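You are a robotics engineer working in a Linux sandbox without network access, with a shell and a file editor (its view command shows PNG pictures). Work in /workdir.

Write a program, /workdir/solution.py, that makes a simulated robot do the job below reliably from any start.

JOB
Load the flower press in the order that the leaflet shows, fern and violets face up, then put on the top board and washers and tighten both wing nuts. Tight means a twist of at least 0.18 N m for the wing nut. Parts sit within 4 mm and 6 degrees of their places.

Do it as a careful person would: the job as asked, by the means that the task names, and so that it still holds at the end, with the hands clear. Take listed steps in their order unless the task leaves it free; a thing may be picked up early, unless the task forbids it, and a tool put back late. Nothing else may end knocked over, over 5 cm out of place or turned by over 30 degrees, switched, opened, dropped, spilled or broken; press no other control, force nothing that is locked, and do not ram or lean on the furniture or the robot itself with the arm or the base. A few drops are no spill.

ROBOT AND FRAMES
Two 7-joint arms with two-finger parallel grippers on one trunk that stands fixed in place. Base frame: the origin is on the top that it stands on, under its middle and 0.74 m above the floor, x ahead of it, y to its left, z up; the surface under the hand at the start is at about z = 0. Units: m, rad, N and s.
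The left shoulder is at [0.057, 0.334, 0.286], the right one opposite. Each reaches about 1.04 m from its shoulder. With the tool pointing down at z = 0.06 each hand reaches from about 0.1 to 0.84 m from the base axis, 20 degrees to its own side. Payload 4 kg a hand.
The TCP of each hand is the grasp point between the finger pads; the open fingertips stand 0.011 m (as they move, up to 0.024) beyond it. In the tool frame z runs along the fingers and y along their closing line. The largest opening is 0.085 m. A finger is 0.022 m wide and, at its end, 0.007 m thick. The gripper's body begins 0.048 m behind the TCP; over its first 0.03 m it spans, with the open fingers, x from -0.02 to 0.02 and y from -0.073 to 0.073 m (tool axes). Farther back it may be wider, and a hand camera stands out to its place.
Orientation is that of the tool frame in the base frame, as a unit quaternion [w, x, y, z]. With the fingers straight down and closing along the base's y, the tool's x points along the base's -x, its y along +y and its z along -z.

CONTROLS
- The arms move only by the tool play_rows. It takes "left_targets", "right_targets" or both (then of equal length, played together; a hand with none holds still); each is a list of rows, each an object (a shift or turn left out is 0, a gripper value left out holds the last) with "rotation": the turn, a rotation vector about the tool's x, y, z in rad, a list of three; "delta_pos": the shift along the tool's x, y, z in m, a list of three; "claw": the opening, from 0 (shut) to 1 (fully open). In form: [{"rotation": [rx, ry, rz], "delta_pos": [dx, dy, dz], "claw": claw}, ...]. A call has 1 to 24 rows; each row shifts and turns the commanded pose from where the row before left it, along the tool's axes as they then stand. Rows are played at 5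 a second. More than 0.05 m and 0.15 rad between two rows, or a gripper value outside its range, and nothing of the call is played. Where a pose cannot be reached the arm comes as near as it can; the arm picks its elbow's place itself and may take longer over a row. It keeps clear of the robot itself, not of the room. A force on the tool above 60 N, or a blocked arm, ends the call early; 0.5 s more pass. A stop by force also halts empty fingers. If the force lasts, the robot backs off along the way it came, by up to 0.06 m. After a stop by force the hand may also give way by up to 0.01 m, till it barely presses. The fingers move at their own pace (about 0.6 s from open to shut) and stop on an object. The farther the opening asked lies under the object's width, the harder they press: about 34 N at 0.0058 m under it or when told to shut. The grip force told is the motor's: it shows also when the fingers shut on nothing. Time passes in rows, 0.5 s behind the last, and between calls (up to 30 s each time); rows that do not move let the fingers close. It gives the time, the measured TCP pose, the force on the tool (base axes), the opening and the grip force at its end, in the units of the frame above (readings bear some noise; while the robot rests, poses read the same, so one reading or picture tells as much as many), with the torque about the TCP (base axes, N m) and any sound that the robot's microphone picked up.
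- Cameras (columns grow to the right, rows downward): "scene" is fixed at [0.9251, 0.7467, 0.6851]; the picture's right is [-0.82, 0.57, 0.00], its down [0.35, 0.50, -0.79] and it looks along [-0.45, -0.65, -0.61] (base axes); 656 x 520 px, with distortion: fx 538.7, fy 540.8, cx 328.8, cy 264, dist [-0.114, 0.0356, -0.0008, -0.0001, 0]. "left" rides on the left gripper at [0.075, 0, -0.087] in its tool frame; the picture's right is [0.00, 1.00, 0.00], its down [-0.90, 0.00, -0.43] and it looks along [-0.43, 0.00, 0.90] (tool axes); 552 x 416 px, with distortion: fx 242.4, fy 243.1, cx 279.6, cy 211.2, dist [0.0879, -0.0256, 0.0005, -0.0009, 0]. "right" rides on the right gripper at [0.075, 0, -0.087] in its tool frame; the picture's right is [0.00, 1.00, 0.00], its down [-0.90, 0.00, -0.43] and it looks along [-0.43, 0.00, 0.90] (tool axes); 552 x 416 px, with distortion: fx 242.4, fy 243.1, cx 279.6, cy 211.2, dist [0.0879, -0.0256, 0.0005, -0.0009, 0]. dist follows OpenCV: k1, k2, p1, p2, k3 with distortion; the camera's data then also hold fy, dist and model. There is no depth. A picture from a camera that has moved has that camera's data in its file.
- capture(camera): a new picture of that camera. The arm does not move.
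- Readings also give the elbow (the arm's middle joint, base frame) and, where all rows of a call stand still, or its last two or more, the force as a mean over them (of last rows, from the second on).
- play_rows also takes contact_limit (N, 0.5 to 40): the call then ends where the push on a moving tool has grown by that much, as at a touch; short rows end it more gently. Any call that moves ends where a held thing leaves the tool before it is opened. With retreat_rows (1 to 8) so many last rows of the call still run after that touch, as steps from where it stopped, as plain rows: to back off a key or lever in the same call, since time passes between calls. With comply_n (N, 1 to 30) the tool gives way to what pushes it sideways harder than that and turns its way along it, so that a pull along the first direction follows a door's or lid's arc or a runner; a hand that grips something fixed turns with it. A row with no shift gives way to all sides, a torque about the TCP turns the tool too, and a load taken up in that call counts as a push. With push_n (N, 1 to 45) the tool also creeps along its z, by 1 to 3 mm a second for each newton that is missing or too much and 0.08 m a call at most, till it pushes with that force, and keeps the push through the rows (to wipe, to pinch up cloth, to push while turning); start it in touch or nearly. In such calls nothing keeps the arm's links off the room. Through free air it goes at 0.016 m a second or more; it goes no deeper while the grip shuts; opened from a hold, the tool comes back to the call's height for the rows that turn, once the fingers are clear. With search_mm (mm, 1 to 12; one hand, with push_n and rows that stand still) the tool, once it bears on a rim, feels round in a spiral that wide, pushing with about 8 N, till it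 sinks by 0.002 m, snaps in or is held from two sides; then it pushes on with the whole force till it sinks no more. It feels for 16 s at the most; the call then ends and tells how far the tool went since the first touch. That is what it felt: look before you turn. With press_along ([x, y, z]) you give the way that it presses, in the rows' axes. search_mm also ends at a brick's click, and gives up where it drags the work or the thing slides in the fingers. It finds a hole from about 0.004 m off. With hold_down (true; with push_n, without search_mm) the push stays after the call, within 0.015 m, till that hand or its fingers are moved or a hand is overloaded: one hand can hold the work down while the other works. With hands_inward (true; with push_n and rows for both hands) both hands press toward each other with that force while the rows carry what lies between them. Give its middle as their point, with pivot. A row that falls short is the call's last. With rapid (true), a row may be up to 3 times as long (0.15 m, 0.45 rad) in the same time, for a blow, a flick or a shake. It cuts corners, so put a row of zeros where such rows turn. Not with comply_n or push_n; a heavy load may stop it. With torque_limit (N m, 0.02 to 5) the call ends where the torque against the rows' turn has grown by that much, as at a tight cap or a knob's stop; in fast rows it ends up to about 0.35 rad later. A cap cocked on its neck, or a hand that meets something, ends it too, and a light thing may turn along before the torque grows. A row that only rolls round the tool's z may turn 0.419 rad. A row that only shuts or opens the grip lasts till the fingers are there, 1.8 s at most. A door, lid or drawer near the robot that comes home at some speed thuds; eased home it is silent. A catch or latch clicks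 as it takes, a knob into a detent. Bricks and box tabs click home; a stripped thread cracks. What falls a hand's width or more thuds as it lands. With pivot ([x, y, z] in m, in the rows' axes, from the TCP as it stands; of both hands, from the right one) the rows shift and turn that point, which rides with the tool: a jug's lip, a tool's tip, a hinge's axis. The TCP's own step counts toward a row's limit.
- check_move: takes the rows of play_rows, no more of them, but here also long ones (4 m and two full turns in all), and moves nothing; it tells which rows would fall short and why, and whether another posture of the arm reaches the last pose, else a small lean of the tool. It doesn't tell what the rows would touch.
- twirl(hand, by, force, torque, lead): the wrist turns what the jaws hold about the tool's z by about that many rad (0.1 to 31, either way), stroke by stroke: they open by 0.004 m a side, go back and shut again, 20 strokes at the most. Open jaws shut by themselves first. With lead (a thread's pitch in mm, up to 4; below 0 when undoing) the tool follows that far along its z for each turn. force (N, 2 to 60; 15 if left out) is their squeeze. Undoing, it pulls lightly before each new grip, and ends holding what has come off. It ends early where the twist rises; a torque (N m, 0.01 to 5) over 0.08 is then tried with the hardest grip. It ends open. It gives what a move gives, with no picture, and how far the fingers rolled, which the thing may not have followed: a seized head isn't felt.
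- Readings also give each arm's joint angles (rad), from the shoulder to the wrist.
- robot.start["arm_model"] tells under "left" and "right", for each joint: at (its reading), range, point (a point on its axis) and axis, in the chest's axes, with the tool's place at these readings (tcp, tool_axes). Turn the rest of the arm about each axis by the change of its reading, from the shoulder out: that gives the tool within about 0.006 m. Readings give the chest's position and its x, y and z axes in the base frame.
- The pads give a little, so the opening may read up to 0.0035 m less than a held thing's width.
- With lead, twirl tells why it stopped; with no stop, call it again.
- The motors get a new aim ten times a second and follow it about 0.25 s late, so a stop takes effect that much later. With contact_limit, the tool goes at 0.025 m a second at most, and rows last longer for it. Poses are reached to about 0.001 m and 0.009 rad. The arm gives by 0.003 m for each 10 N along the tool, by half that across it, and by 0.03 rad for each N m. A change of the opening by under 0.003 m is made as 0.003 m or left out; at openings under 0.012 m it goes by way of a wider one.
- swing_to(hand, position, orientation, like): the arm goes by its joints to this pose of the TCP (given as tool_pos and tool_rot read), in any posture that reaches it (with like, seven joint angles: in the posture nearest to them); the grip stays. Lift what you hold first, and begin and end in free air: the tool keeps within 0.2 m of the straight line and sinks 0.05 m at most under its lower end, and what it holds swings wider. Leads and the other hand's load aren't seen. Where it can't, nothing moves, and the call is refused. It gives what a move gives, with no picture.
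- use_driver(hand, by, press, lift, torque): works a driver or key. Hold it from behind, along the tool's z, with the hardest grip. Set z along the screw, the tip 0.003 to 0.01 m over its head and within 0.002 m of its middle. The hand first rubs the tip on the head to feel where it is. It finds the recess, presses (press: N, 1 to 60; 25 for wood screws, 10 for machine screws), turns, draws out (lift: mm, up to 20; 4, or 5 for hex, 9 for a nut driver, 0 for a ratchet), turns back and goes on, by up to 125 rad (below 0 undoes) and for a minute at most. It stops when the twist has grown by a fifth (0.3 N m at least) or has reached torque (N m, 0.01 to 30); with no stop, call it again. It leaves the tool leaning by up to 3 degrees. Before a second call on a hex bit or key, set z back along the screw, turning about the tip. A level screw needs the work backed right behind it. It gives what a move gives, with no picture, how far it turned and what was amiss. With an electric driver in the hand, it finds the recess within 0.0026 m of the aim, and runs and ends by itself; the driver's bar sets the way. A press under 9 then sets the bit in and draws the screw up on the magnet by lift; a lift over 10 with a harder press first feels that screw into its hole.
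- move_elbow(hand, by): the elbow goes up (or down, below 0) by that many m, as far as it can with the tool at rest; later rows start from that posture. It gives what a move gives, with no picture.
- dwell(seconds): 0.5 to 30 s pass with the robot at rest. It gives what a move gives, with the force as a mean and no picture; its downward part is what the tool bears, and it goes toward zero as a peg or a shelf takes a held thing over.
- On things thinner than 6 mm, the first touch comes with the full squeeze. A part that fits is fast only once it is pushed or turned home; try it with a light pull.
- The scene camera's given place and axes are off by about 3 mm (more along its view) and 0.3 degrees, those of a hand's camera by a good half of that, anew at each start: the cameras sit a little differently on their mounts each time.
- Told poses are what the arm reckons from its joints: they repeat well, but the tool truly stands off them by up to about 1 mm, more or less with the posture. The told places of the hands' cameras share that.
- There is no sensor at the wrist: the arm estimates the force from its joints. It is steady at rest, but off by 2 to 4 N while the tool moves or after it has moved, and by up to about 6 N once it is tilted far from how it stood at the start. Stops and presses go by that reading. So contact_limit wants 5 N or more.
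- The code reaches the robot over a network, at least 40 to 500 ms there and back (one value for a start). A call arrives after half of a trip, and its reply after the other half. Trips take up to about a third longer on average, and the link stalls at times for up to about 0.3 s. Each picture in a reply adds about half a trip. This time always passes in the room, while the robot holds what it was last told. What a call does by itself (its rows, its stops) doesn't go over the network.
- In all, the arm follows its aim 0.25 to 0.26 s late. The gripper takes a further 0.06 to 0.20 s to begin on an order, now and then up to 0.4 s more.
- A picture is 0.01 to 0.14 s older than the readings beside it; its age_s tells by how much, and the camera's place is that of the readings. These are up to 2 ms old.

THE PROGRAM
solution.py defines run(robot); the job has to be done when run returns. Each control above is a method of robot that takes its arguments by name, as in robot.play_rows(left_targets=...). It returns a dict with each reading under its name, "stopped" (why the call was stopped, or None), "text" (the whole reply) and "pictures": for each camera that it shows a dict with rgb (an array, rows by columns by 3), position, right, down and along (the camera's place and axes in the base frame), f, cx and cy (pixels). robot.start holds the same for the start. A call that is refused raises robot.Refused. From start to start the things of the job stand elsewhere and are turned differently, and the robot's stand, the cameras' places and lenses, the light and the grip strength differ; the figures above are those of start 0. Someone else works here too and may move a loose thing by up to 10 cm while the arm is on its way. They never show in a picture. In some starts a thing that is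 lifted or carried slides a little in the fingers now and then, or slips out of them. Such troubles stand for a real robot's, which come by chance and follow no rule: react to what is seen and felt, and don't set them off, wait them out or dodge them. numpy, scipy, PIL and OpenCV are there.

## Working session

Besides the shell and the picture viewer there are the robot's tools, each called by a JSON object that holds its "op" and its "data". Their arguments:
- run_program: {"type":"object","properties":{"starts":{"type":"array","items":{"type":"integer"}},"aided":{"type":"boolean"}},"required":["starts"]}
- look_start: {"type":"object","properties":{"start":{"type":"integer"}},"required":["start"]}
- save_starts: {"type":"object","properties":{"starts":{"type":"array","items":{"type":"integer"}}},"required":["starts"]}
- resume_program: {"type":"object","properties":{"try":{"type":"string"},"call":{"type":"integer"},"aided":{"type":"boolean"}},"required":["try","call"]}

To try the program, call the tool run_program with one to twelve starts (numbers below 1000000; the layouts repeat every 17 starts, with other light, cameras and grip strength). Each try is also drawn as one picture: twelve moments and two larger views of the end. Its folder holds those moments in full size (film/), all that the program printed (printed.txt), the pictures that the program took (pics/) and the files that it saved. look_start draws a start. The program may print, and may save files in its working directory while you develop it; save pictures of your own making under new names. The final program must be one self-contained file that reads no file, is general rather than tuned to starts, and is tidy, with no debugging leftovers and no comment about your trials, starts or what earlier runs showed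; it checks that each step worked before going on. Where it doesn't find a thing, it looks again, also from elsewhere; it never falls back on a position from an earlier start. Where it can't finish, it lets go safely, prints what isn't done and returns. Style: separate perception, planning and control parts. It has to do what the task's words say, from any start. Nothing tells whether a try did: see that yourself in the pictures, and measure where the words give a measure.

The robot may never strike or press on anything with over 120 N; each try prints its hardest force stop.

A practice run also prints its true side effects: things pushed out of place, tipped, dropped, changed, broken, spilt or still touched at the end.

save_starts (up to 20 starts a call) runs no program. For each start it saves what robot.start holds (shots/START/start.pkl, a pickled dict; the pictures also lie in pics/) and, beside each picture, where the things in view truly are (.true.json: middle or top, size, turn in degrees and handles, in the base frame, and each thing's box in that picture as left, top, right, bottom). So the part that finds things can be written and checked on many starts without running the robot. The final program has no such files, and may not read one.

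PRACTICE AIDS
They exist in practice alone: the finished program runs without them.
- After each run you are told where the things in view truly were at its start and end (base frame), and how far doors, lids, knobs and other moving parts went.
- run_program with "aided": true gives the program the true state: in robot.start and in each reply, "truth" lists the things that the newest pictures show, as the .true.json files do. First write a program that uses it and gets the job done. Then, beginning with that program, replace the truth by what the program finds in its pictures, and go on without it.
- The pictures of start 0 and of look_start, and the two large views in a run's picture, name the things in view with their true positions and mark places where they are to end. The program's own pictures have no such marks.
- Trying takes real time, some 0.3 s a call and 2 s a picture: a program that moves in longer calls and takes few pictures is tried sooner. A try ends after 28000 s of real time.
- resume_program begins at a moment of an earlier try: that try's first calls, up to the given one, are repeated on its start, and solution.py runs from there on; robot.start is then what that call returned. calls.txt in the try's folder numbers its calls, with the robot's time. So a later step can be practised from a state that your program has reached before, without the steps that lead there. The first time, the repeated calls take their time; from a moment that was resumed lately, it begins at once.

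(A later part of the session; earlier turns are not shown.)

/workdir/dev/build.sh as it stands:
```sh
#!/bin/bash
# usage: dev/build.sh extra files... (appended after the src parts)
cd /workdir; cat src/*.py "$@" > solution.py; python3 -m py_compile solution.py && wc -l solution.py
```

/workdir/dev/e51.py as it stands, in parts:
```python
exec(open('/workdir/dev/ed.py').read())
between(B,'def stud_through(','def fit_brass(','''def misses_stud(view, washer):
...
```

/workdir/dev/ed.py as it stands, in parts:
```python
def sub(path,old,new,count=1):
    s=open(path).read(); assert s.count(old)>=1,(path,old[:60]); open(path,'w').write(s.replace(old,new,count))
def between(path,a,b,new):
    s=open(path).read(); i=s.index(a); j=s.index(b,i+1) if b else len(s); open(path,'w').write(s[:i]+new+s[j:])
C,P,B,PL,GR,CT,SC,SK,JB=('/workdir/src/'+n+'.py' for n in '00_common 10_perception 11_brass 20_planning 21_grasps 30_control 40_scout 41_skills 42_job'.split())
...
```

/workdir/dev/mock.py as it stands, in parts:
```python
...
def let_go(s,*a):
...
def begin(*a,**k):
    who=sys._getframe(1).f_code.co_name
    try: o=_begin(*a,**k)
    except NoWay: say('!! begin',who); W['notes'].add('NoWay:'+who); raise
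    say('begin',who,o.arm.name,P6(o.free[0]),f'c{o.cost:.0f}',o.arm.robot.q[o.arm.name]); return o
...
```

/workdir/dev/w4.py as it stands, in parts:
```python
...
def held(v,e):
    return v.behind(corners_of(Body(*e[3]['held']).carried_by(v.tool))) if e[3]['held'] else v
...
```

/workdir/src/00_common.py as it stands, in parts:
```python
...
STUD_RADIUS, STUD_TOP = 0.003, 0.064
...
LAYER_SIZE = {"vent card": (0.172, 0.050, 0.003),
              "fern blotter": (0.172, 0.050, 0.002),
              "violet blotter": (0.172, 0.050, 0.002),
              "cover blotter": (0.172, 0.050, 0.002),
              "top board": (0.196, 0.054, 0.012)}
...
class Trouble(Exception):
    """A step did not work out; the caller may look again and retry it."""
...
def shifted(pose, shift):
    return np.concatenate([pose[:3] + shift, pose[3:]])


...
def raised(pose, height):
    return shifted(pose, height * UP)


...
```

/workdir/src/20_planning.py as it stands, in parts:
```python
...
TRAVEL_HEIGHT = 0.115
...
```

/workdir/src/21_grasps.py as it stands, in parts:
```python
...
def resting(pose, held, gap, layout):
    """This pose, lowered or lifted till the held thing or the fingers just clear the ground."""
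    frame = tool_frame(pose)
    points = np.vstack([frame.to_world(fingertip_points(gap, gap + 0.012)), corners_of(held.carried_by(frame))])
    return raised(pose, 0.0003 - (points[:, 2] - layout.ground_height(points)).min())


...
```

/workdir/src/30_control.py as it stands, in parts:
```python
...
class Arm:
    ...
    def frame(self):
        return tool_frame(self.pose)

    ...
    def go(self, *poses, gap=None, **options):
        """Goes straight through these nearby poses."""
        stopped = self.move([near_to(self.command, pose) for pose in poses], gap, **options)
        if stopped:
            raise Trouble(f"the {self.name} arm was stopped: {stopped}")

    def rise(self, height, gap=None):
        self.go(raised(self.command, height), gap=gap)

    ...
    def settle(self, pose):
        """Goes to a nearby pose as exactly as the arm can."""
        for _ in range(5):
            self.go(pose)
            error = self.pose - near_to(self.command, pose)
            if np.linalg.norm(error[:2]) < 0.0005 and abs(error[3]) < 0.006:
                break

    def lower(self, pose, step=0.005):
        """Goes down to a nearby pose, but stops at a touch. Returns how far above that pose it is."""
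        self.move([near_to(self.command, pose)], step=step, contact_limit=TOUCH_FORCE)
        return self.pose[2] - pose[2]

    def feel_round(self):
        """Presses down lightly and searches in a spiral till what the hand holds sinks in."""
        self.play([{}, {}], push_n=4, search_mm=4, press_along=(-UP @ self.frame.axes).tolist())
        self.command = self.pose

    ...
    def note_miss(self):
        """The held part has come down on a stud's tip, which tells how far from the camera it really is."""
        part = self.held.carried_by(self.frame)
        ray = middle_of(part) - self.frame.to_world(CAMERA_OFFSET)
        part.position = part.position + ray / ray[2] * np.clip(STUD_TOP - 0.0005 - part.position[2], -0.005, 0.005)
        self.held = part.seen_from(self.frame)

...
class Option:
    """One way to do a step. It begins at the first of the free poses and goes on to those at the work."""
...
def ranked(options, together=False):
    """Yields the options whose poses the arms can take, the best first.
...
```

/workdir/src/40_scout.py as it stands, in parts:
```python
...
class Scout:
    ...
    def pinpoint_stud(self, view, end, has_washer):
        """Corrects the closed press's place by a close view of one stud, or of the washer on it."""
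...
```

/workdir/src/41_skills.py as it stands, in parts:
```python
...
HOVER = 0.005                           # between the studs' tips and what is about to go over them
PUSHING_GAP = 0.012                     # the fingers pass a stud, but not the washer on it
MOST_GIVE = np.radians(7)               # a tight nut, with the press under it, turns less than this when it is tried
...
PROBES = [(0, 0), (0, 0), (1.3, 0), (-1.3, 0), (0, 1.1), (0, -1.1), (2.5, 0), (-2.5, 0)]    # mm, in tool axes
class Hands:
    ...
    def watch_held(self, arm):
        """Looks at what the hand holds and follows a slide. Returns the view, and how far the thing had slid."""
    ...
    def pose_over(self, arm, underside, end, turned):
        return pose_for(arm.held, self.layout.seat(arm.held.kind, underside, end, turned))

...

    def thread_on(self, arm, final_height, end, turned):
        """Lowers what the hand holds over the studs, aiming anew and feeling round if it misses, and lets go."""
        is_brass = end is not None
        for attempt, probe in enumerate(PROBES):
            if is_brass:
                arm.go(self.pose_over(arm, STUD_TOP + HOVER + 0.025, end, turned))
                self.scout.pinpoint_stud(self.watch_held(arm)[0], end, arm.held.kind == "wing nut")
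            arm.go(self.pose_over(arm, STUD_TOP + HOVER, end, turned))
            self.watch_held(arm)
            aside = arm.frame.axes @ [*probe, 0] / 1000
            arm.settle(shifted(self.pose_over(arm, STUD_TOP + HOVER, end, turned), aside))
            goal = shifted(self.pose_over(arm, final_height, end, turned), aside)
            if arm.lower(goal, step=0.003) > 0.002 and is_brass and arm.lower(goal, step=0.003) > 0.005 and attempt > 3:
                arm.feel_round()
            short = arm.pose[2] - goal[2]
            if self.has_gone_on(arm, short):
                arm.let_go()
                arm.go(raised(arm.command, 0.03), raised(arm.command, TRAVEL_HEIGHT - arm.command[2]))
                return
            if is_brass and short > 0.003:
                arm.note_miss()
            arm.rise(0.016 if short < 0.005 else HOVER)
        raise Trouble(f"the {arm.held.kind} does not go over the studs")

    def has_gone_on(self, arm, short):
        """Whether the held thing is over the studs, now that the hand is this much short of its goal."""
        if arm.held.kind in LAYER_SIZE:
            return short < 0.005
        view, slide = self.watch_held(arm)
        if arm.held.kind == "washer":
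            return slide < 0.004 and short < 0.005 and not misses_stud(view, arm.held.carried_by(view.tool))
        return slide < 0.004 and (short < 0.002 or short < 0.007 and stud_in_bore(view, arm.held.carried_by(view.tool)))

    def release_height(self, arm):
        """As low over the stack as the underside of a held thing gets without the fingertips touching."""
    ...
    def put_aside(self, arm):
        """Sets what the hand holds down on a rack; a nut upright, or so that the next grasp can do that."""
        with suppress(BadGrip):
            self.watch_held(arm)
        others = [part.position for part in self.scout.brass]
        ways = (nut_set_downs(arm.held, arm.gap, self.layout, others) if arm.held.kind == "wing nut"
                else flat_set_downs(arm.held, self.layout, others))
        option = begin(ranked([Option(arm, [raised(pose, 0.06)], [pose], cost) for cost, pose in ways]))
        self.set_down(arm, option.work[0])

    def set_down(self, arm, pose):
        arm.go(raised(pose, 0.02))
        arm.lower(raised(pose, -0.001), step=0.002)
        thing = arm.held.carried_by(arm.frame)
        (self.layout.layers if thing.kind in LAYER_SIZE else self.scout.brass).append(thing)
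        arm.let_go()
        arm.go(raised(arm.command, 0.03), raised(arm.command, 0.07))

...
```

```bash
cd /workdir && cat src/21_grasps.py
```

```text
# ======================================================================================
# Planning: grasps and places to set things down
# ======================================================================================

POINTING_DOWN = np.diag([-1.0, 1.0, -1.0])
TIP_CLEARANCE = 0.001
PITCH_RANGE = np.radians([-42, 60])     # beyond it the hand's body or camera would meet the table
LEVEL_WINGS = np.radians(9)             # a steeper nut twists out of a grasp on its wing tips
TIP_BITE = 0.009                        # how far the fingertips reach past a nut's wing tips
FOOT_GRIP = 0.017                       # from a nut's foot to where a pad bears on both its wings
GENTLE_SQUEEZE = 0.0142                 # a harder one may flip a washer that the pads ride up on
SWEEP_GAP, DRAG_GAP, TUG_GAP = 0.06, 0.001, 0.024
ARMS_GIVE = 0.004                       # how far dragging fingertips lag behind
NO_GRASP = 400                          # the cost of a place where a thing cannot be taken
STOP_GAP = 0.006
STOP_PLAY = 0.0025                      # between the top board and fingers that come down beside it
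NUT_GAP = NUT_SPAN + 0.012              # at this opening the fingers go round a nut without touching it
FEELING_TURN = 0.6                      # how far the hand turns on to feel whether a nut is tight
ALL_YAWS = np.radians(np.arange(0, 360, 15))
MEETING_PLACES = list(itertools.product((0.4, 0.5, 0.6), (-0.15, 0.0, 0.15)))
SWINGS = (0, -0.5, 0.5)                 # of the line between two hands that meet
OPPOSED_PITCH = 1.2
SELF_RIGHTING = np.radians(24)          # a nut that is let go within this of upright stands up


@dataclass
class Grasp:
    pose: np.ndarray
    width: float
    opening: float
    cost: float = 0.0
    feel: bool = False                  # whether the fingertips have to find the ground by touch
    pinch: float = 0.0                  # how far up the thing's own axis the pads have it between them
    squeeze: float = 0.0                # the opening that is asked for in the end


def fingertip_points(*gaps):
    """Points on the lower edges of both fingers at these openings, in tool axes."""
    return np.array([(x, side * (gap / 2 + out), fingertip_depth(gap) - back) for gap in gaps for side in (1, -1)
                     for x in (-PAD_HALF_WIDTH, 0, PAD_HALF_WIDTH)
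                     for out, back in ((0, 0), (0.007, 0), (0, 0.012), (0.010, 0.012), (0.013, 0.025))])


def clear_of_ground(grasp, layout, but=None):
    """Lifts a grasp till the fingers, open or shut, are above the ground. Returns by how much."""
    points = tool_frame(grasp.pose).to_world(fingertip_points(*np.linspace(grasp.width, grasp.opening, 3)))
    lift = max(0.0, TIP_CLEARANCE - (points[:, 2] - layout.ground_height(points, but)).min())
    grasp.pose = raised(grasp.pose, lift)
    return lift


def flat_grasps(thing, width, underside, offsets, yaws, layout):
    """Grasps across a flat thing, with the fingertips a little under it where there is room.

    Where there is none, upright fingers would ride up onto it, so the hand leans and pinches with its pads' corners.
    """
    grasps = []
    for yaw, offset, pitch, spare in itertools.product(yaws, offsets, (0, 0.17, -0.17, 0.34, -0.34), (0.016, 0.008)):
        frame, corner = thing.moved(np.zeros(3), yaw * UP), PAD_HALF_WIDTH * abs(np.sin(pitch))
        tips = frame.to_world([-offset, 0, corner / 3 - underside - 0.0045])
        pose = tool_pose(tips, frame.axes @ POINTING_DOWN @ turn([0, pitch, 0]))
        grasp = Grasp(backed(pose, fingertip_depth(width)), width, width + spare)
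        lift = clear_of_ground(grasp, layout, thing)
        grasp.feel = lift + corner / 3 > 0.002 + underside / 2
        if grasp.feel and thing.kind == "washer":
            grasp.pose = shifted(grasp.pose, -np.sign(pitch) * (PAD_HALF_WIDTH - 0.0022) * frame.axes[:, 0])
            grasp.squeeze = GENTLE_SQUEEZE
            lift += clear_of_ground(grasp, layout)
        grasp.cost = 4000 * lift + 500 * abs(offset - offsets[0]) + 8 * ((spare < 0.01) != grasp.feel)
        grasp.cost += 180 - 350 * abs(pitch) + 20 * (pitch < 0) if grasp.feel else 90 * abs(pitch)
        if lift - 2 * corner / 3 < 0.005 + max(underside, WASHER_THICKNESS):
            grasps.append(grasp)
    return grasps


def layer_grasps(layer, layout, step=0.012):
    """The top board is taken a little off its middle, so that the camera sees its end."""
    length, width, thickness = LAYER_SIZE[layer.kind]
    offsets = (length - LAYER_SIZE["vent card"][0]) / 2 + np.arange(0, 0.07, step)
    return flat_grasps(layer, width, thickness, offsets, (0, np.pi), layout)


def washer_grasps(washer, layout, yaws=ALL_YAWS):
    grasps = flat_grasps(washer, 2 * WASHER_RADIUS, 0.0, [0.0], yaws, layout)
    return [grasp for grasp in grasps if washer.tilt < (0.01 if grasp.feel else 0.45)]


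def upright_pitch(held):
    """The tool's pitch at which a nut that is held by its wing tips stands upright."""
    return np.arctan2(held.axes[0, 2], -held.axes[2, 2])


def by_its_foot(held):
    return abs(held.axes[1, 2]) > 0.7


def tip_grasps(nut, layout):
    """Grasps on both wing tips, if these are level. For a lying nut the hand leans the way that stands it up."""
    if abs(nut.axes[2, 0]) > np.sin(LEVEL_WINGS):
        return []
    upright, depth, grasps = nut.tilt < 0.1, fingertip_depth(NUT_SPAN), []
    tips = nut.to_world([[side * NUT_SPAN / 2, 0, WING_TIP_HEIGHT] for side in (1, -1)])
    pitches = np.radians(np.arange(-20, 21, 10) if upright else np.arange(-40, 41, 10))
    offsets = [0.0] if upright else np.arange(-7.5, 8, 1.5) / 1000
    for side, pitch, offset in itertools.product((1, -1), pitches, offsets):
        pose = np.array([*tips.mean(axis=0), nut.yaw + side * np.pi / 2, pitch, 0])
        pose = shifted(pose, -tool_axes(pose) @ [offset, 0, depth - TIP_BITE])
        grasp = Grasp(pose, NUT_SPAN, NUT_SPAN + 0.011, pinch=WING_TIP_HEIGHT)
        clear_of_ground(grasp, layout)
        frame = tool_frame(grasp.pose)
        on_pads = frame.to_local(tips)
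        margin = min(depth - on_pads[:, 2].max(), PAD_HALF_WIDTH - np.abs(on_pads[:, 0]).max())
        needed = upright_pitch(nut.seen_from(frame))
        left_over = abs(needed - np.clip(needed, *PITCH_RANGE))
        if margin > 0.0012:
            grasp.cost = 150 * abs(needed) if upright else 70 + 20 * (left_over > SELF_RIGHTING)
            grasp.cost += 150 * max(0.0, 1 - margin / 0.005) ** 2 + 500 * abs(offset)
            grasps.append(grasp)
    return grasps


def foot_grasps(nut, layout):
    """Grasps on a nut that lies on its side, between its foot and the hollow of its wings.

    Fingers that lean as far as the wings slope get no depth on either wing, so they are kept more upright.
    """
    if abs(nut.tilt - np.pi / 2) > 0.27:
        return []
    slope, depth, grasps = np.arcsin(nut.axes[2, 0]), fingertip_depth(FOOT_GRIP), []
    contacts = nut.to_world([(side * PAD_HALF_WIDTH, 0, FOOT_GRIP) for side in (1, -1)] + [(0, 0, 0)])
    for side, skew, spare in itertools.product((1, -1), (0, -0.15, 0.15, -0.21, 0.21), (0.013, 0.009)):
        yaw = np.arctan2(*(side * nut.axes[1::-1, 2])) - np.pi / 2
        pitch = skew - slope * np.sign(heading(yaw) @ nut.axes[:, 0])
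        pose = np.array([*nut.to_world(FOOT_GRIP / 2 * UP), yaw, pitch, 0])
        grasp = Grasp(backed(pose, depth - 0.005), FOOT_GRIP, FOOT_GRIP + spare, pinch=FOOT_GRIP / 2)
        clear_of_ground(grasp, layout)
        margin = depth - tool_frame(grasp.pose).to_local(contacts)[:, 2].max()
        if margin > 0.0008:
            grasp.cost = 60 * max(0.0, 1 - margin / 0.004) ** 2 + 8 * (spare < 0.01) + 50 * abs(skew)
            grasp.cost += 300 * max(0.0, abs(pitch) - 0.2)
            grasps.append(grasp)
    return grasps


def cramp(place, planners):
    """The share of the ways to point a hand down at this place that no arm can take."""
    poses = np.array([backed(np.array([*place, yaw, pitch, 0]), 0.02) for yaw in ALL_YAWS for pitch in (0, 0.3, 0.6)])
    free = [planner.in_reach(poses) & (planner.clearance(poses, at_work=True) > 0) for planner in planners]
    return 1 - np.any(free, axis=0).mean()


def sweeps(nut, layout, planners):
    """(cost, start, end) of ways to push a nut with one finger from an awkward place onto open, level ground."""
    middle, ways = middle_of(nut), []
    for bearing, distance in itertools.product(ALL_YAWS, (0.02, 0.03, 0.045, 0.08)):
        along = heading(bearing)
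        goal = middle + distance * along
        track = layout.ground_height(np.linspace(middle, goal, 6))
        if np.ptp(layout.ground_height(goal + np.vstack([ring(0.028, 0), ring(0.016, 0)]))) or np.diff(track).max() > 0:
            continue
        cost = 3 * min(reach_strain(side, np.array([*goal, 0, 0, 0])) for side in SIDES.values())
        cost += 300 * distance + 200 * cramp(goal, planners) + 1000 * max(0.0, layout.overhang(goal) - 0.05)
        for side, pitch in itertools.product((1, -1), (0, 0.3, -0.3, 0.6, -0.6, -0.72)):
            start = np.array([*(middle + 0.005 * along), bearing + side * np.pi / 2, pitch, 0])
            tips = tool_axes(start) @ [-0.006 * np.sign(pitch), 0, fingertip_depth(SWEEP_GAP)]
            start, push = shifted(start, -tips - 0.01 * UP), (distance + 0.012) * along
            lift = max(clear_of_ground(Grasp(shifted(start, share * push), SWEEP_GAP, SWEEP_GAP), layout)
                       for share in np.linspace(0, 1, 6))
            if lift < 0.0135 + PAD_HALF_WIDTH * abs(np.sin(pitch)) / 2:
                start = raised(start, lift)
                ways.append((cost + 4000 * lift, start, shifted(start, push)))
    return ways


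def awkwardness(thing, layout, planners):
    """A cost for how hard a flat thing would be to take where it lies: that of its few best grasps."""
    is_washer = thing.kind == "washer"
    grasps = washer_grasps(thing, layout, ALL_YAWS[::4]) if is_washer else layer_grasps(thing, layout, 0.027)
    costs = [NO_GRASP] * 4
    for planner in planners * bool(grasps):
        poses = np.array([grasp.pose for grasp in grasps])
        room = np.where(planner.in_reach(poses), planner.clearance(poses, at_work=True), -1.0)
        costs += [grasp.cost + 4000 * max(0.0, 0.012 - left) + 3 * reach_strain(planner.side, grasp.pose)
                  for grasp, left in zip(grasps, room) if left > 0]
    return np.mean(sorted(costs)[:4])


def drag_goals(thing, layout, planners):
    """(cost, shift) of places on the table that a flat thing can be slid to."""
    points, goals = footprint(thing.kind), []
    underside = thing.to_world(points)
    for bearing, distance in itertools.product(thing.yaw + ALL_YAWS, (0.025, 0.04, 0.06, 0.08)):
        shift = distance * heading(bearing)
        place = thing.position + shift
        track = layout.ground_height(underside + np.linspace(0, 1, 10)[:, None, None] * shift)
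        if layout.overhang(place) > max(layout.overhang(thing.position), -0.03):
            continue
        if (track > np.maximum(track[0], underside[:, 2] + 0.001)).any():
            goals.append((1.2 * NO_GRASP + 600 * distance, shift))
        else:
            moved = Body.level(*place[:2], np.median(track[-1]) - points[0, 2], thing.yaw, thing.kind)
            goals.append((awkwardness(moved, layout, planners) + 600 * distance + 10000 * np.std(track[-1]), shift))
    return goals


def drags(thing, layout, planners):
    """(cost, start, end) of ways to slide a flat thing under the fingertips to where a hand can take it.

    A leaning layer follows the fingertips only if they bear near its upper edge.
    """
    middle, ways = thing.position if thing.kind in LAYER_SIZE else middle_of(thing), []
    uphill = unit(UP - thing.axes[:, 2] * thing.axes[2, 2]) * (thing.kind in LAYER_SIZE and thing.tilt > 0.2)
    for (cost, shift), turned, ahead in itertools.product(drag_goals(thing, layout, planners),
                                                          np.pi / 2 * np.arange(4), (0.0, 0.005, 0.01)):
        yaw = np.arctan2(shift[1], shift[0]) + turned
        extent = np.abs(uphill @ turn_z(yaw)) @ [PAD_HALF_WIDTH, 0.0075, 0]
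        tips = middle + ahead * unit(shift) + 0.02 * uphill - extent * unit(uphill * [1, 1, 0])
        start = np.array([*(tips + fingertip_depth(DRAG_GAP) * UP), yaw, 0, 0])
        end = shifted(start, shift + ARMS_GIVE * unit(shift))
        if all(clear_of_ground(Grasp(pose, DRAG_GAP, DRAG_GAP), layout) < 0.001 for pose in (start, end)):
            ways.append((cost + 1500 * ahead, start, end))
    return ways


def topples(layer, layout):
    """(cost, start, end) of ways to push over a layer that stands on a long edge, away from what it leans on."""
    edges = layer.to_world([[0, side * LAYER_SIZE[layer.kind][1] / 2, 0] for side in (1, -1)])
    foot, top = sorted(edges, key=lambda edge: edge[2])
    away, ways = unit(layer.axes[:, 2] * [1, 1, 0]), []
    for turned, depth in itertools.product(ALL_YAWS[::3], (0.012, 0.006)):
        start = np.array([*(top - 0.026 * away + (fingertip_depth(DRAG_GAP) - depth) * UP), layer.yaw + turned, 0, 0])
        end = shifted(start, (foot + 0.008 * away - start[:3]) * [1, 1, 0])
        if not any(clear_of_ground(Grasp(pose, DRAG_GAP, DRAG_GAP), layout) for pose in np.linspace(start, end, 5)):
            ways.append((-3000 * depth, start, end))
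    return ways


def tugs(layer, layout):
    """(cost, start, end) of ways to draw the press by a stud out from under a layer that leans on it."""
    away, borne = -unit(layer.axes[:, 2] * [1, 1, 0]), layout.press_bears(layer).mean(axis=0)
    starts = [np.array([*(stud + (fingertip_depth(TUG_GAP) - 0.018) * UP), layout.press.yaw + turned, 0, 0])
              for stud in studs_of(layout.press) for turned in ALL_YAWS[::3]]
    return [(1000 * np.linalg.norm(start[:3] - borne), start, shifted(start, 0.035 * away)) for start in starts]


def brass_grasps(part, layout):
    if part.kind == "washer":
        return washer_grasps(part, layout)
    return tip_grasps(part, layout) + foot_grasps(part, layout)


def nut_meetings(held, giver_side):
    """(cost, giver's pose, taker's pose) for passing a nut that is held by its foot on by its wing tips.

    Each hand leans to its own side, and the taker's camera faces the giver.
    """
    across = np.array([np.sign(held.axes[2, 1]), 0, 0])
    depth = fingertip_depth(NUT_SPAN) - TIP_BITE + WING_TIP_HEIGHT
    hold, ways = Body(depth * UP, np.column_stack([np.cross(across, -UP), across, -UP])), []
    for (x, y), z, swing, pitch in itertools.product(MEETING_PLACES, (0.11, 0.17, 0.26), SWINGS, (-0.8, -0.55, -1.05)):
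        pose = np.array([x, y, z, giver_side * np.pi / 2 + swing, pitch, 0])
        cost = 150 * z + 30 * abs(swing) + 40 * abs(pitch + 0.8)
        ways.append((cost, pose_for(held, hold.carried_by(tool_frame(pose))), pose))
    return ways


def layer_meetings(held, giver_side):
    """(cost, giver's pose, taker's pose) for passing a layer on by its other face, with the hands nearly opposed."""
    depth, ways = fingertip_depth(LAYER_SIZE[held.kind][1]), []
    pinch = held.to_local((depth - 0.005) * UP)[0]
    for (x, y), z, swing, giver_up, taker_up, aside in itertools.product(
            MEETING_PLACES, (0.22, 0.28), SWINGS, (1, -1), (1, -1), (0.036, -0.036)):
        offered = np.array([x, y, z, giver_side * giver_up * np.pi / 2 + swing, giver_up * OPPOSED_PITCH, 0])
        layer = held.carried_by(tool_frame(offered))
        tips = layer.to_world([pinch + aside, 0, 0])
        pose = np.array([*tips, -giver_side * taker_up * np.pi / 2 + swing, taker_up * OPPOSED_PITCH, 0])
        if tool_axes(pose)[:, 2] @ layer.axes[:, 2] > np.cos(0.8) and abs(pinch + aside) < 0.06:
            ways.append((150 * z + 30 * abs(swing) + 200 * abs(pinch + aside), offered, backed(pose, depth - 0.005)))
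    return ways


def resting(pose, held, gap, layout):
    """This pose, lowered or lifted till the held thing or the fingers just clear the ground."""
    frame = tool_frame(pose)
    points = np.vstack([frame.to_world(fingertip_points(gap, gap + 0.012)), corners_of(held.carried_by(frame))])
    return raised(pose, 0.0003 - (points[:, 2] - layout.ground_height(points)).min())


def free_spots(layout, others, across=RAILS_MIDDLE):
    """(place, yaw) on a line along each rack, clear of the layers and of these points."""
    spots = [(rack.to_world([across, y, 0]), rack.yaw) for rack in layout.racks for y in (-0.123, -0.041, 0.041, 0.123)]
    taken = [layer.position for layer in layout.layers] + list(others)
    return [spot for spot in spots if all(np.linalg.norm(spot[0] - point) > 0.06 for point in taken)]


def flat_set_downs(held, layout, others):
    """(cost, pose) of ways to lay a layer across the rails, or a washer on one, where the fingers can take it again."""
    if held.kind == "washer":
        spots = [spot for rail in RAILS for spot in free_spots(layout, others, rail)]
        yaws, top = (np.pi / 2, -np.pi / 2), RAIL_TOP
    else:
        spots, yaws, top = free_spots(layout, others), (0, np.pi), RAIL_TOP + LAYER_SIZE[held.kind][2]
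    return [(0.0, pose_for(held, Body.level(*spot[:2], top, yaw + turned))) for spot, yaw in spots for turned in yaws]


def nut_set_downs(held, gap, layout, others):
    """(cost, pose) of ways to stand a held nut up, or else to lay it on its side."""
    needed = upright_pitch(held)
    reached = np.clip(needed, *PITCH_RANGE)
    pitches = [(60 * abs(needed - pitch), pitch) for pitch in reached - np.sign(needed) * np.radians([0, 5, 10, 15])
               if abs(needed - pitch) < SELF_RIGHTING]
    pitches += [(60, needed - np.sign(needed) * np.pi / 2)] if abs(needed) > 0.8 else []
    if by_its_foot(held):
        pitches = [(0, 0.0)]
    options, spots = [], [spot for spot, _ in free_spots(layout, others)]
    for (cost, pitch), yaw, spot in itertools.product(pitches, np.radians(np.arange(0, 360, 20)), spots):
        pose = np.array([0, 0, 0, yaw, pitch, 0])
        pose = resting(shifted(pose, spot - tool_axes(pose) @ middle_of(held)), held, gap, layout)
        fall = corners_of(held.carried_by(tool_frame(pose)))[:, 2].min() - spot[2]
        options.append((cost + 3000 * fall, pose))
    return options


def look_pairs(grasp_pose):
    """Pairs of poses for two views of what lies at a grasp, the second of them straight behind the grasp."""
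    axes = tool_axes(grasp_pose)
    behind = backed(grasp_pose, 0.065)
    offsets = [(-0.07, 0), (-0.045, 0.06), (-0.045, -0.06), (0.01, 0.07), (0.01, -0.07)]
    shifts = [axes @ [x, y, -0.005] for x, y in offsets]
    return [[shifted(behind, [*shift[:2], max(shift[2], 0.0)]), behind] for shift in shifts]


def press_lookout(press, yaw, pitch=0.0, back=0.012):
    """A pose along the press from which the hand sees both its sides and the end under its camera."""
    return np.array([*(press.position - (back + 0.06 * abs(pitch)) * heading(yaw))[:2], TRAVEL_HEIGHT, yaw, pitch, 0])


def cross_lookouts(press):
    """Poses across the press, from which the hand sees both its ends past a held layer."""
    return [np.array([*(press.position + back * heading(yaw))[:2], 0.15, yaw, 0, 0])
            for back in (CAMERA_OFFSET[0], 0.045) for yaw in (press.yaw + np.pi / 2, press.yaw - np.pi / 2)]


def stop_poses(layout, stud):
    """Poses for fingers that keep the press from turning along with the nut on this stud.

    They stand beside the far end of the top board, on the side that it would swing to.
    """
    away = unit((layout.press.position - stud) * [1, 1, 0])
    aside, poses = np.cross(away, UP), []
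    for yaw, pitch in itertools.product(layout.press.yaw + ALL_YAWS, (0, 0.25, -0.25, 0.5, -0.5)):
        pose = np.array([0, 0, 0, yaw, pitch, 0])
        points = fingertip_points(STOP_GAP) @ tool_axes(pose).T
        points = points[np.argsort(points @ aside)]
        bearing = points[points[:, 2] < points[:, 2].min() + 0.014][0]
        place = layout.press.position * [1, 1, 0] + 0.082 * away + (LAYER_SIZE["top board"][1] / 2 + STOP_PLAY) * aside
        if (bearing - points[0]) @ aside < 0.004:
            poses.append(shifted(pose, place + (layout.stack_top - 0.014) * UP - [*bearing[:2], points[:, 2].min()]))
    return poses


def nut_strokes(nut, seat, side):
    """(cost, first pose, poses of a stroke) for turning a nut on its stud, with the pads on both sides of its hub."""
    hub = [*nut.position[:2], seat + 0.0045 + fingertip_depth(2 * HUB_RADIUS)]
    strokes = []
    for last in ALL_YAWS:
        stroke = [np.array([*hub, last + angle, 0, 0]) for angle in np.linspace(np.pi, -FEELING_TURN, 8)]
        off_centre = abs(reference_posture(side, stroke[3][None])[4][0] % (2 * np.pi) - np.pi)
        if off_centre < 1.0:
            strokes.append((40 * off_centre, np.array([*hub, last + (nut.yaw - last) % np.pi, 0, 0]), stroke))
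    return strokes


def turning_sweep(side, stud):
    """Capsules round an arm that looks at the nut on this stud and turns it."""
    poses = np.array([[*(stud + height * UP), 0, 0, 0] for height in (0.012, 0.085)])
    capsules = [(stud + 0.05 * UP, stud + 0.09 * UP, 0.065), (stud + 0.11 * UP, stud + 0.17 * UP, 0.101)]
    for elbow, wrist in zip(*reference_posture(side, poses)[:2]):
        capsules += [(stud, wrist, 0.047), (wrist, elbow, 0.047), (elbow, shoulder(side), 0.047)]
    return capsules
```

```bash
cd /workdir && grep -n "slipped" -B14 -A22 runs/050_start1731/trace.txt | cut -c1-230 | head -70
```

```text
26-  70.4 w   63 let_go right -> None [ 0.4 -0.4  1. ][-0.1  0.2  0. ] gap 0.0639
27-  71.6 w   64 measure_press V8 -> True <press base [401.7  11.9  20. ] y131.6 t0.0 r0 s1.00>
28-  71.6 w   64 note_stacked V8 vent card -> True 
29-  71.6 w   64 load_layer False vent card -> None ======
30-  71.6 w   64 @call 48 load_layer fern blotter
31-  76.5 w   68     move_elbow None 
32-  81.2 w   70 begin  -> Opt(left [588.9 172.9 115.5][-131.5    0.    -0. ] c0) 
33-  87.0 w   75 settle left [593.5 175.8  53.6][-132.2    0.    -0. ] -> None err [ 0.4 -0.  -0.6][-0.4 -0.1  0. ]
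34-  88.5 w   76 lower left [593.5 175.8  31.6][-132.2    0.    -0. ] -> -0.0000 err [ 0.2 -0.1 -0. ][-0.4 -0.1  0. ] F[-0.2, 0.0, -1.2]
35-  91.2 w   79 shut left 0.0500 0.0000 -> None gap 0.0499 F 20.1 [593.6 175.7  31.6][227.4  -0.1   0. ]
36-  91.2 w   79 hold left <fern blotter [593.5 175.8  17.1] y47.8 t0.0 r0 s1.00> 0.0000 -> None <fern blotter [-0.   0.  14.6] y-0.4 t179.9 r-0 s1.00>
37-  91.2 w   79 close_on left Grasp([593.5 175.8  31.6][-132.2    0.    -0. ] feel=False c0) <fern blotter [593.5 175.8  17.1] y47.8 t0.0 r0 s1.00> -> None gap 0.0499 F 20.1 J [ 0.4  0.9  0.3  1.4 -0.3  0.9 -0.9]
38-  92.4 w   81 lift  -> None <fern blotter [-0.   0.  14.6] y-0.4 t179.9 r-0 s1.00>
39-  92.4 w   83     stop stopped in row 4 (left hand): the held thing left the tool; the commanded pose is now the measured one
40:  93.8 w   83 !! begin  Trouble the fern blotter slipped out of the left hand
41:  93.8 w   83 !! load_layer False fern blotter Trouble the fern blotter slipped out of the left hand
42-  96.9 w   85 begin  -> Opt(left [409.7   2.9 115. ][131.6   0.    0. ] c0) 
43-  96.9 w   86 measure_press V11 -> True <press base [404.5  11.9  20. ] y131.6 t0.0 r0 s0.92>
44-  96.9 w   86 note_stacked V11 fern blotter -> False 
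45- 108.7 w   94 begin  -> Opt(left [516.4 176.5 181. ][50.  11.5  0. ] c0) 
46- 110.1 w   97 find_fallen (V13,V14) <leaflet [270.2 107.9   0. ] y41.5 t60.0 r0 s0.88> <fern blotter [530. 115.  10.] y50.0 t0.0 r0 s0.92> -> <fern blotter [531.4 114.6  12.7] y45.1 t6.9 r7 s0.99> 
47- 110.1 w   97 examine_layer <fern blotter [530. 115.  10.] y50.0 t0.0 r0 s0.92> -> <fern blotter [531.6 114.7  11.7] y45.1 t6.5 r6 s1.00> 
48- 112.7 w   99 begin  -> Opt(left [533.1 115.8 114.2][45.3  3.3 -1. ] c24) 
49- 118.5 w  103 settle left [532.6 115.7  51.2][45.2  3.3 -1. ] -> None err [0.6 0.2 0.3][-0.4  0.   0.1]
50- 120.0 w  104 lower left [532.6 115.7  29.2][45.2  3.3 -1. ] -> -0.0006 err [-0.   0.3 -0.6][-0.4  0.1 -0. ] F[-1.1, -1.3, 1.2]
51- 123.4 w  107 shut left 0.0500 0.0000 -> None gap 0.0499 F 19.4 [532.4 116.   29.3][44.8  3.4 -1. ]
52- 123.4 w  107 hold left <fern blotter [531.1 114.5  11.7] y45.0 t6.5 r6 s1.00> 0.0000 -> None <fern blotter [ 0.9  0.  17.7] y179.6 t170.2 r-10 s1.00>
53- 123.4 w  107 close_on left Grasp([532.6 115.7  29.2][45.2  3.3 -1. ] feel=False c25) <fern blotter [531.1 114.5  11.7] y45.0 t6.5 r6 s1.00> -> None gap 0.0499 F 19.4 J [ 0.3  0.8 -0.1  1.5  0.   0.8  2. ]
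54- 124.5 w  109 lift  -> None <fern blotter [ 0.9  0.  17.7] y179.6 t170.2 r-10 s1.00>
55- 126.0 w  111 begin  -> Opt(left [457.9  61.8 150. ][41.6  0.   0. ] c0) 
56- 126.0 w  112 watch_held left -> (V17,0.0021) <fern blotter [ 0.9  0.3 16.1] y179.9 t169.8 r-10 s0.96> p10.2
57- 126.0 w  112 measure_press V17 -> True <press base [404.2  11.8  20. ] y131.6 t0.0 r0 s0.79>
58- 130.6 w  119 watch_held left -> (V18,0.0011) <fern blotter [ 0.8 -0.  16.6] y-180.0 t170.1 r-10 s1.00> p9.9
59- 132.2 w  120 settle left [401.8  14.5  87.2][131.7   9.9  -0.2] -> None err [-0.   0.3 -0.8][ 0.   0.  -0.3]
60- 135.6 w  124 lower left [401.8  14.5  47.1][131.7   9.9  -0.2] -> -0.0003 err [-0.4 -0.4 -0.3][-0.   0.1  0.2] F[-0.4, -2.2, 0.6]
61- 135.6 w  124 has_gone_on left -0.0003 -> True 
62- 137.3 w  125 let_go left -> None [-0.1  0.  -0.2][-0.   0.1  0.3] gap 0.0639
63- 138.2 w  127 measure_press V19 -> True <press base [404.3  12.1  20. ] y131.6 t0.0 r0 s0.97>
--
279- 445.4 w  579 @call 397 put_on_stud wing nut
280- 448.8 w  582 begin  -> Opt(left [ 235. -227.   97.][60.  0.  0.] c0) 
281- 448.8 w  583 brass_spots V72 0.0120 -> (<wing nut [ 199.1 -287.5    3.5] y0.0 t0.0 r0 s1.00>) 
282- 450.1 w  585 measure_brass left <wing nut [ 200.  -287.6    3.5] y0.0 t0.0 r0 s1.00> [ 200.  -287.6   92. ][60.  0.  0.] -> <wing nut [ 190.3 -290.5   13. ] y112.4 t88.9 r-16 s0.90> 
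283- 453.1 w  587 begin  -> Opt(left [ 166.7 -212.2   96.9][-247.3    7.7    0. ] c10) 
284- 453.1 w  587 brass_spots V74 0.0132 -> (<wing nut [ 200.1 -288.2    4.7] y0.0 t0.0 r0 s1.00>) 
285- 454.4 w  590 measure_brass left <wing nut [ 190.3 -290.5   13. ] y112.4 t88.9 r-16 s0.90> [ 193.8 -276.8   96.9][-247.3    7.7    0. ] -> <wing nut [ 190.6 -289.3   13.7] y111.7 t93.0 r-17 s0.92> 
286- 457.2 w  591 settle left [ 197.5 -283.5   54.6][-249.3    8.9    0. ] -> None err [-0.1  0.2 -0.6][ 0.1 -0.2 -0. ]
287- 458.7 w  592 lower left [ 197.5 -283.5   32.6][-249.3    8.9    0. ] -> -0.0001 err [-0.  -0.3 -0.1][ 0.1 -0.2 -0. ] F[0.9, 0.0, -0.9]
288- 461.4 w  595 shut left 0.0170 0.0000 -> None gap 0.017 F 18.5 [ 197.6 -284.    33.1][110.8   8.7  -0. ]
289- 461.4 w  595 hold left <wing nut [ 190.6 -289.3   13.7] y111.7 t93.0 r-17 s0.92> 0.0085 -> None <wing nut [-0.5  8.5 20. ] y180.0 t90.0 r9 s0.92>
290- 461.4 w  595 close_on left Grasp([ 197.5 -283.5   32.6][-249.3    8.9    0. ] feel=False c16) <wing nut [ 190.6 -289.3   13.7] y111.7 t93.0 r-17 s0.92> -> None gap 0.017 F 18.5 J [ 1.4  0.9  0.1  1.3 -0.1  0.7 -0.1]
291- 462.6 w  597 lift  -> None <wing nut [-0.5  8.5 20. ] y180.0 t90.0 r9 s0.92>
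292- 462.6 w  604     stop stopped in row 15 (left hand): the held thing left the tool; the commanded pose is now the measured one
293: 466.9 w  604 !! begin  Trouble the wing nut slipped out of the left hand
294: 466.9 w  604 !! hand_over left Trouble the wing nut slipped out of the left hand
295: 466.9 w  604 !! put_on_stud False wing nut Trouble the wing nut slipped out of the left hand
296- 468.8 w  606 let_go left -> None [-0.1  0.  -0.2][0. 0. 0.] gap 0.0139
297- 471.9 w  608 begin  -> Opt(left [397.2  21.  115. ][311.6   0.    0. ] c0) 
298- 471.9 w  608 measure_press V76 -> True <press base [404.2  13.   20. ] y131.6 t0.0 r0 s1.00>
299- 471.9 w  608 seen_on_stud (V76) wing nut 0 -> None 
300- 471.9 w  608 seen_on_stud (V76) wing nut 1 -> None 
301- 471.9 w  609 brass_spots V76 -> () 
302- 471.9 w  611     move_elbow None 
303- 478.2 w  613 begin  -> Opt(left [774.2 192.1 116.8][315.  -20.1   0. ] c14) 
304- 478.2 w  614 brass_spots V77 0.0120 -> (<wing nut [743.6 220.5   3.5] y0.0 t0.0 r0 s1.00>) 
305- 480.3 w  616 measure_brass left <wing nut [744.7 221.7   3.5] y0.0 t0.0 r0 s1.00> [728.9 237.4  88.1][315.  -20.1   0. ] -> <wing nut [743.9 220.1   6. ] y-42.8 t0.0 r0 s0.78> 
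306- 484.3 w  619 begin  -> Opt(left [696.4 168.7 104.4][-132.8    0.     0. ] c0) 
307- 484.3 w  620 brass_spots V79 0.0145 -> (<wing nut [743.5 220.6   6. ] y0.0 t0.0 r0 s1.00>) 
308- 485.8 w  622 measure_brass left <wing nut [743.9 220.1   6. ] y-42.8 t0.0 r0 s0.78> [743.9 220.1  99.4][-132.8    0.     0. ] -> <wing nut [742.9 220.4   6. ] y138.2 t0.0 r0 s0.72> 
309- 488.6 w  624 settle left [742.9 220.4  56.4][228.2   0.    0. ] -> None err [ 0.2 -0.3 -0.5][ 0.  -0.1  0.2]
```

```bash
cd /workdir && cp -r src src_bak11 && cat > /tmp/e1.py <<'EOF'
exec(open('/workdir/dev/ed.py').read())
sub(SK,'''PUSHING_GAP = 0.012 ''','''ENTRY = 0.0055                          # a washer that gets this far under a stud's tip has the stud in its hole
WASHER_LEAD = -0.0009                   # along the tool's x; makes up for the slant at which washer and stud are seen
PUSHING_GAP = 0.012 ''')
between(SK,'    def thread_on(self','    def has_gone_on(self','''    def thread_on(self, arm, final_height, end, turned):
        """Lowers what the hand holds over the studs, aiming anew if it misses, and lets go."""
        kind = arm.held.kind
        for attempt, (along, across) in enumerate(PROBES):
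            if kind not in LAYER_SIZE:
                arm.go(self.pose_over(arm, STUD_TOP + HOVER + 0.025, end, turned))
                self.scout.pinpoint_stud(self.watch_held(arm)[0], end, kind == "wing nut")
            arm.go(self.pose_over(arm, STUD_TOP + HOVER, end, turned))
            self.watch_held(arm)
            aside = arm.frame.axes @ [along / 1000 + WASHER_LEAD * (kind == "washer"), across / 1000, 0]
            hover, entry, goal = (shifted(self.pose_over(arm, height, end, turned), aside)
                                  for height in (STUD_TOP + HOVER, STUD_TOP - ENTRY, final_height))
            arm.settle(hover)
            self.lower_over_studs(arm, entry, goal, search=attempt > 3)
            short = arm.pose[2] - goal[2]
            if self.has_gone_on(arm, short):
                arm.let_go()
                arm.go(raised(arm.command, 0.03), raised(arm.command, TRAVEL_HEIGHT - arm.command[2]))
                return
            if kind == "wing nut" and short > 0.003:
                arm.note_miss()
            arm.rise(0.016 if short < 0.005 else max(HOVER, hover[2] - arm.pose[2]))
        raise Trouble(f"the {kind} does not go over the studs")

    def lower_over_studs(self, arm, entry, goal, search):
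        """A washer meets the stud slowly, as a knock tips it in the fingers. A nut may feel round for the stud."""
        kind = arm.held.kind
        if kind == "washer" and arm.lower(entry, step=0.0007) > 0.002:
            return
        caught = arm.lower(goal, step=0.003) > 0.002 and kind not in LAYER_SIZE and arm.lower(goal, step=0.003) > 0.005
        if caught and search and kind == "wing nut":
            arm.feel_round()

''')
sub(SK,'''        """Sets what the hand holds down on a rack; a nut upright, or so that the next grasp can do that."""''',
'''        """Sets what the hand holds down on a rack; a nut upright, or so that the next grasp can do that.

        With no way to a rack, it is set down under the hand.
        """''')
sub(SK,'''        option = begin(ranked([Option(arm, [raised(pose, 0.06)], [pose], cost) for cost, pose in ways]))
        self.set_down(arm, option.work[0])
''','''        try:
            pose = begin(ranked([Option(arm, [raised(way, 0.06)], [way], cost) for cost, way in ways])).work[0]
        except NoWay:
            pose = resting(arm.command, arm.held, arm.gap, self.layout)
        self.set_down(arm, pose)
''')
sub(GR,'''    pitches += [(60, needed - np.sign(needed) * np.pi / 2)] if abs(needed) > 0.8 else []
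''','''    if abs(needed) > 0.8:
        lying = needed - np.sign(needed) * np.pi / 2
        pitches += [(60 + 200 * abs(lying - pitch), pitch) for pitch in lying * np.array([1, 0.6, 0])]
''')
EOF
python3 /tmp/e1.py; cat dev/ed.py | head -30; dev/build.sh && python3 dev/lint.py; diff src_bak11/41_skills.py src/41_skills.py; python3 dev/faces.py 049; timeout 200 python3 dev/mock.py "[0,2]" "[0]" | tail -12
```

```text
def sub(path,old,new,count=1):
    s=open(path).read(); assert s.count(old)>=1,(path,old[:60]); open(path,'w').write(s.replace(old,new,count))
def between(path,a,b,new):
    s=open(path).read(); i=s.index(a); j=s.index(b,i+1) if b else len(s); open(path,'w').write(s[:i]+new+s[j:])
C,P,B,PL,GR,CT,SC,SK,JB=('/workdir/src/'+n+'.py' for n in '00_common 10_perception 11_brass 20_planning 21_grasps 30_control 40_scout 41_skills 42_job'.split())
TR='/workdir/dev/trace.py'
2924 solution.py
undefined set()
unused set()
unknown attrs set()
long lines 0
7a8,9
> ENTRY = 0.0055                          # a washer that gets this far under a stud's tip has the stud in its hole
> WASHER_LEAD = -0.0009                   # along the tool's x; makes up for the slant at which washer and stud are seen
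238,241c240,243
<         """Lowers what the hand holds over the studs, aiming anew and feeling round if it misses, and lets go."""
<         is_brass = end is not None
<         for attempt, probe in enumerate(PROBES):
<             if is_brass:
---
>         """Lowers what the hand holds over the studs, aiming anew if it misses, and lets go."""
>         kind = arm.held.kind
>         for attempt, (along, across) in enumerate(PROBES):
>             if kind not in LAYER_SIZE:
243c245
<                 self.scout.pinpoint_stud(self.watch_held(arm)[0], end, arm.held.kind == "wing nut")
---
>                 self.scout.pinpoint_stud(self.watch_held(arm)[0], end, kind == "wing nut")
246,250c248,252
<             aside = arm.frame.axes @ [*probe, 0] / 1000
<             arm.settle(shifted(self.pose_over(arm, STUD_TOP + HOVER, end, turned), aside))
<             goal = shifted(self.pose_over(arm, final_height, end, turned), aside)
<             if arm.lower(goal, step=0.003) > 0.002 and is_brass and arm.lower(goal, step=0.003) > 0.005 and attempt > 3:
<                 arm.feel_round()
---
>             aside = arm.frame.axes @ [along / 1000 + WASHER_LEAD * (kind == "washer"), across / 1000, 0]
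>             hover, entry, goal = (shifted(self.pose_over(arm, height, end, turned), aside)
>                                   for height in (STUD_TOP + HOVER, STUD_TOP - ENTRY, final_height))
>             arm.settle(hover)
>             self.lower_over_studs(arm, entry, goal, search=attempt > 3)
256c258
<             if is_brass and short > 0.003:
---
>             if kind == "wing nut" and short > 0.003:
258,259c260,270
<             arm.rise(0.016 if short < 0.005 else HOVER)
<         raise Trouble(f"the {arm.held.kind} does not go over the studs")
---
>             arm.rise(0.016 if short < 0.005 else max(HOVER, hover[2] - arm.pose[2]))
>         raise Trouble(f"the {kind} does not go over the studs")
> 
>     def lower_over_studs(self, arm, entry, goal, search):
>         """A washer meets the stud slowly, as a knock tips it in the fingers. A nut may feel round for the stud."""
>         kind = arm.held.kind
>         if kind == "washer" and arm.lower(entry, step=0.0007) > 0.002:
>             return
>         caught = arm.lower(goal, step=0.003) > 0.002 and kind not in LAYER_SIZE and arm.lower(goal, step=0.003) > 0.005
>         if caught and search and kind == "wing nut":
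>             arm.feel_round()
313c324,327
<         """Sets what the hand holds down on a rack; a nut upright, or so that the next grasp can do that."""
---
>         """Sets what the hand holds down on a rack; a nut upright, or so that the next grasp can do that.
> 
>         With no way to a rack, it is set down under the hand.
>         """
319,320c333,337
<         option = begin(ranked([Option(arm, [raised(pose, 0.06)], [pose], cost) for cost, pose in ways]))
<         self.set_down(arm, option.work[0])
---
>         try:
>             pose = begin(ranked([Option(arm, [raised(way, 0.06)], [way], cost) for cost, way in ways])).work[0]
>         except NoWay:
>             pose = resting(arm.command, arm.held, arm.gap, self.layout)
>         self.set_down(arm, pose)
0 0 ok  t1358 cpu22 chk92 sw0 y0.61 [] []
2 0 ok  t1395 cpu32 chk97 sw0 y0.57 ['sweep'] []
```

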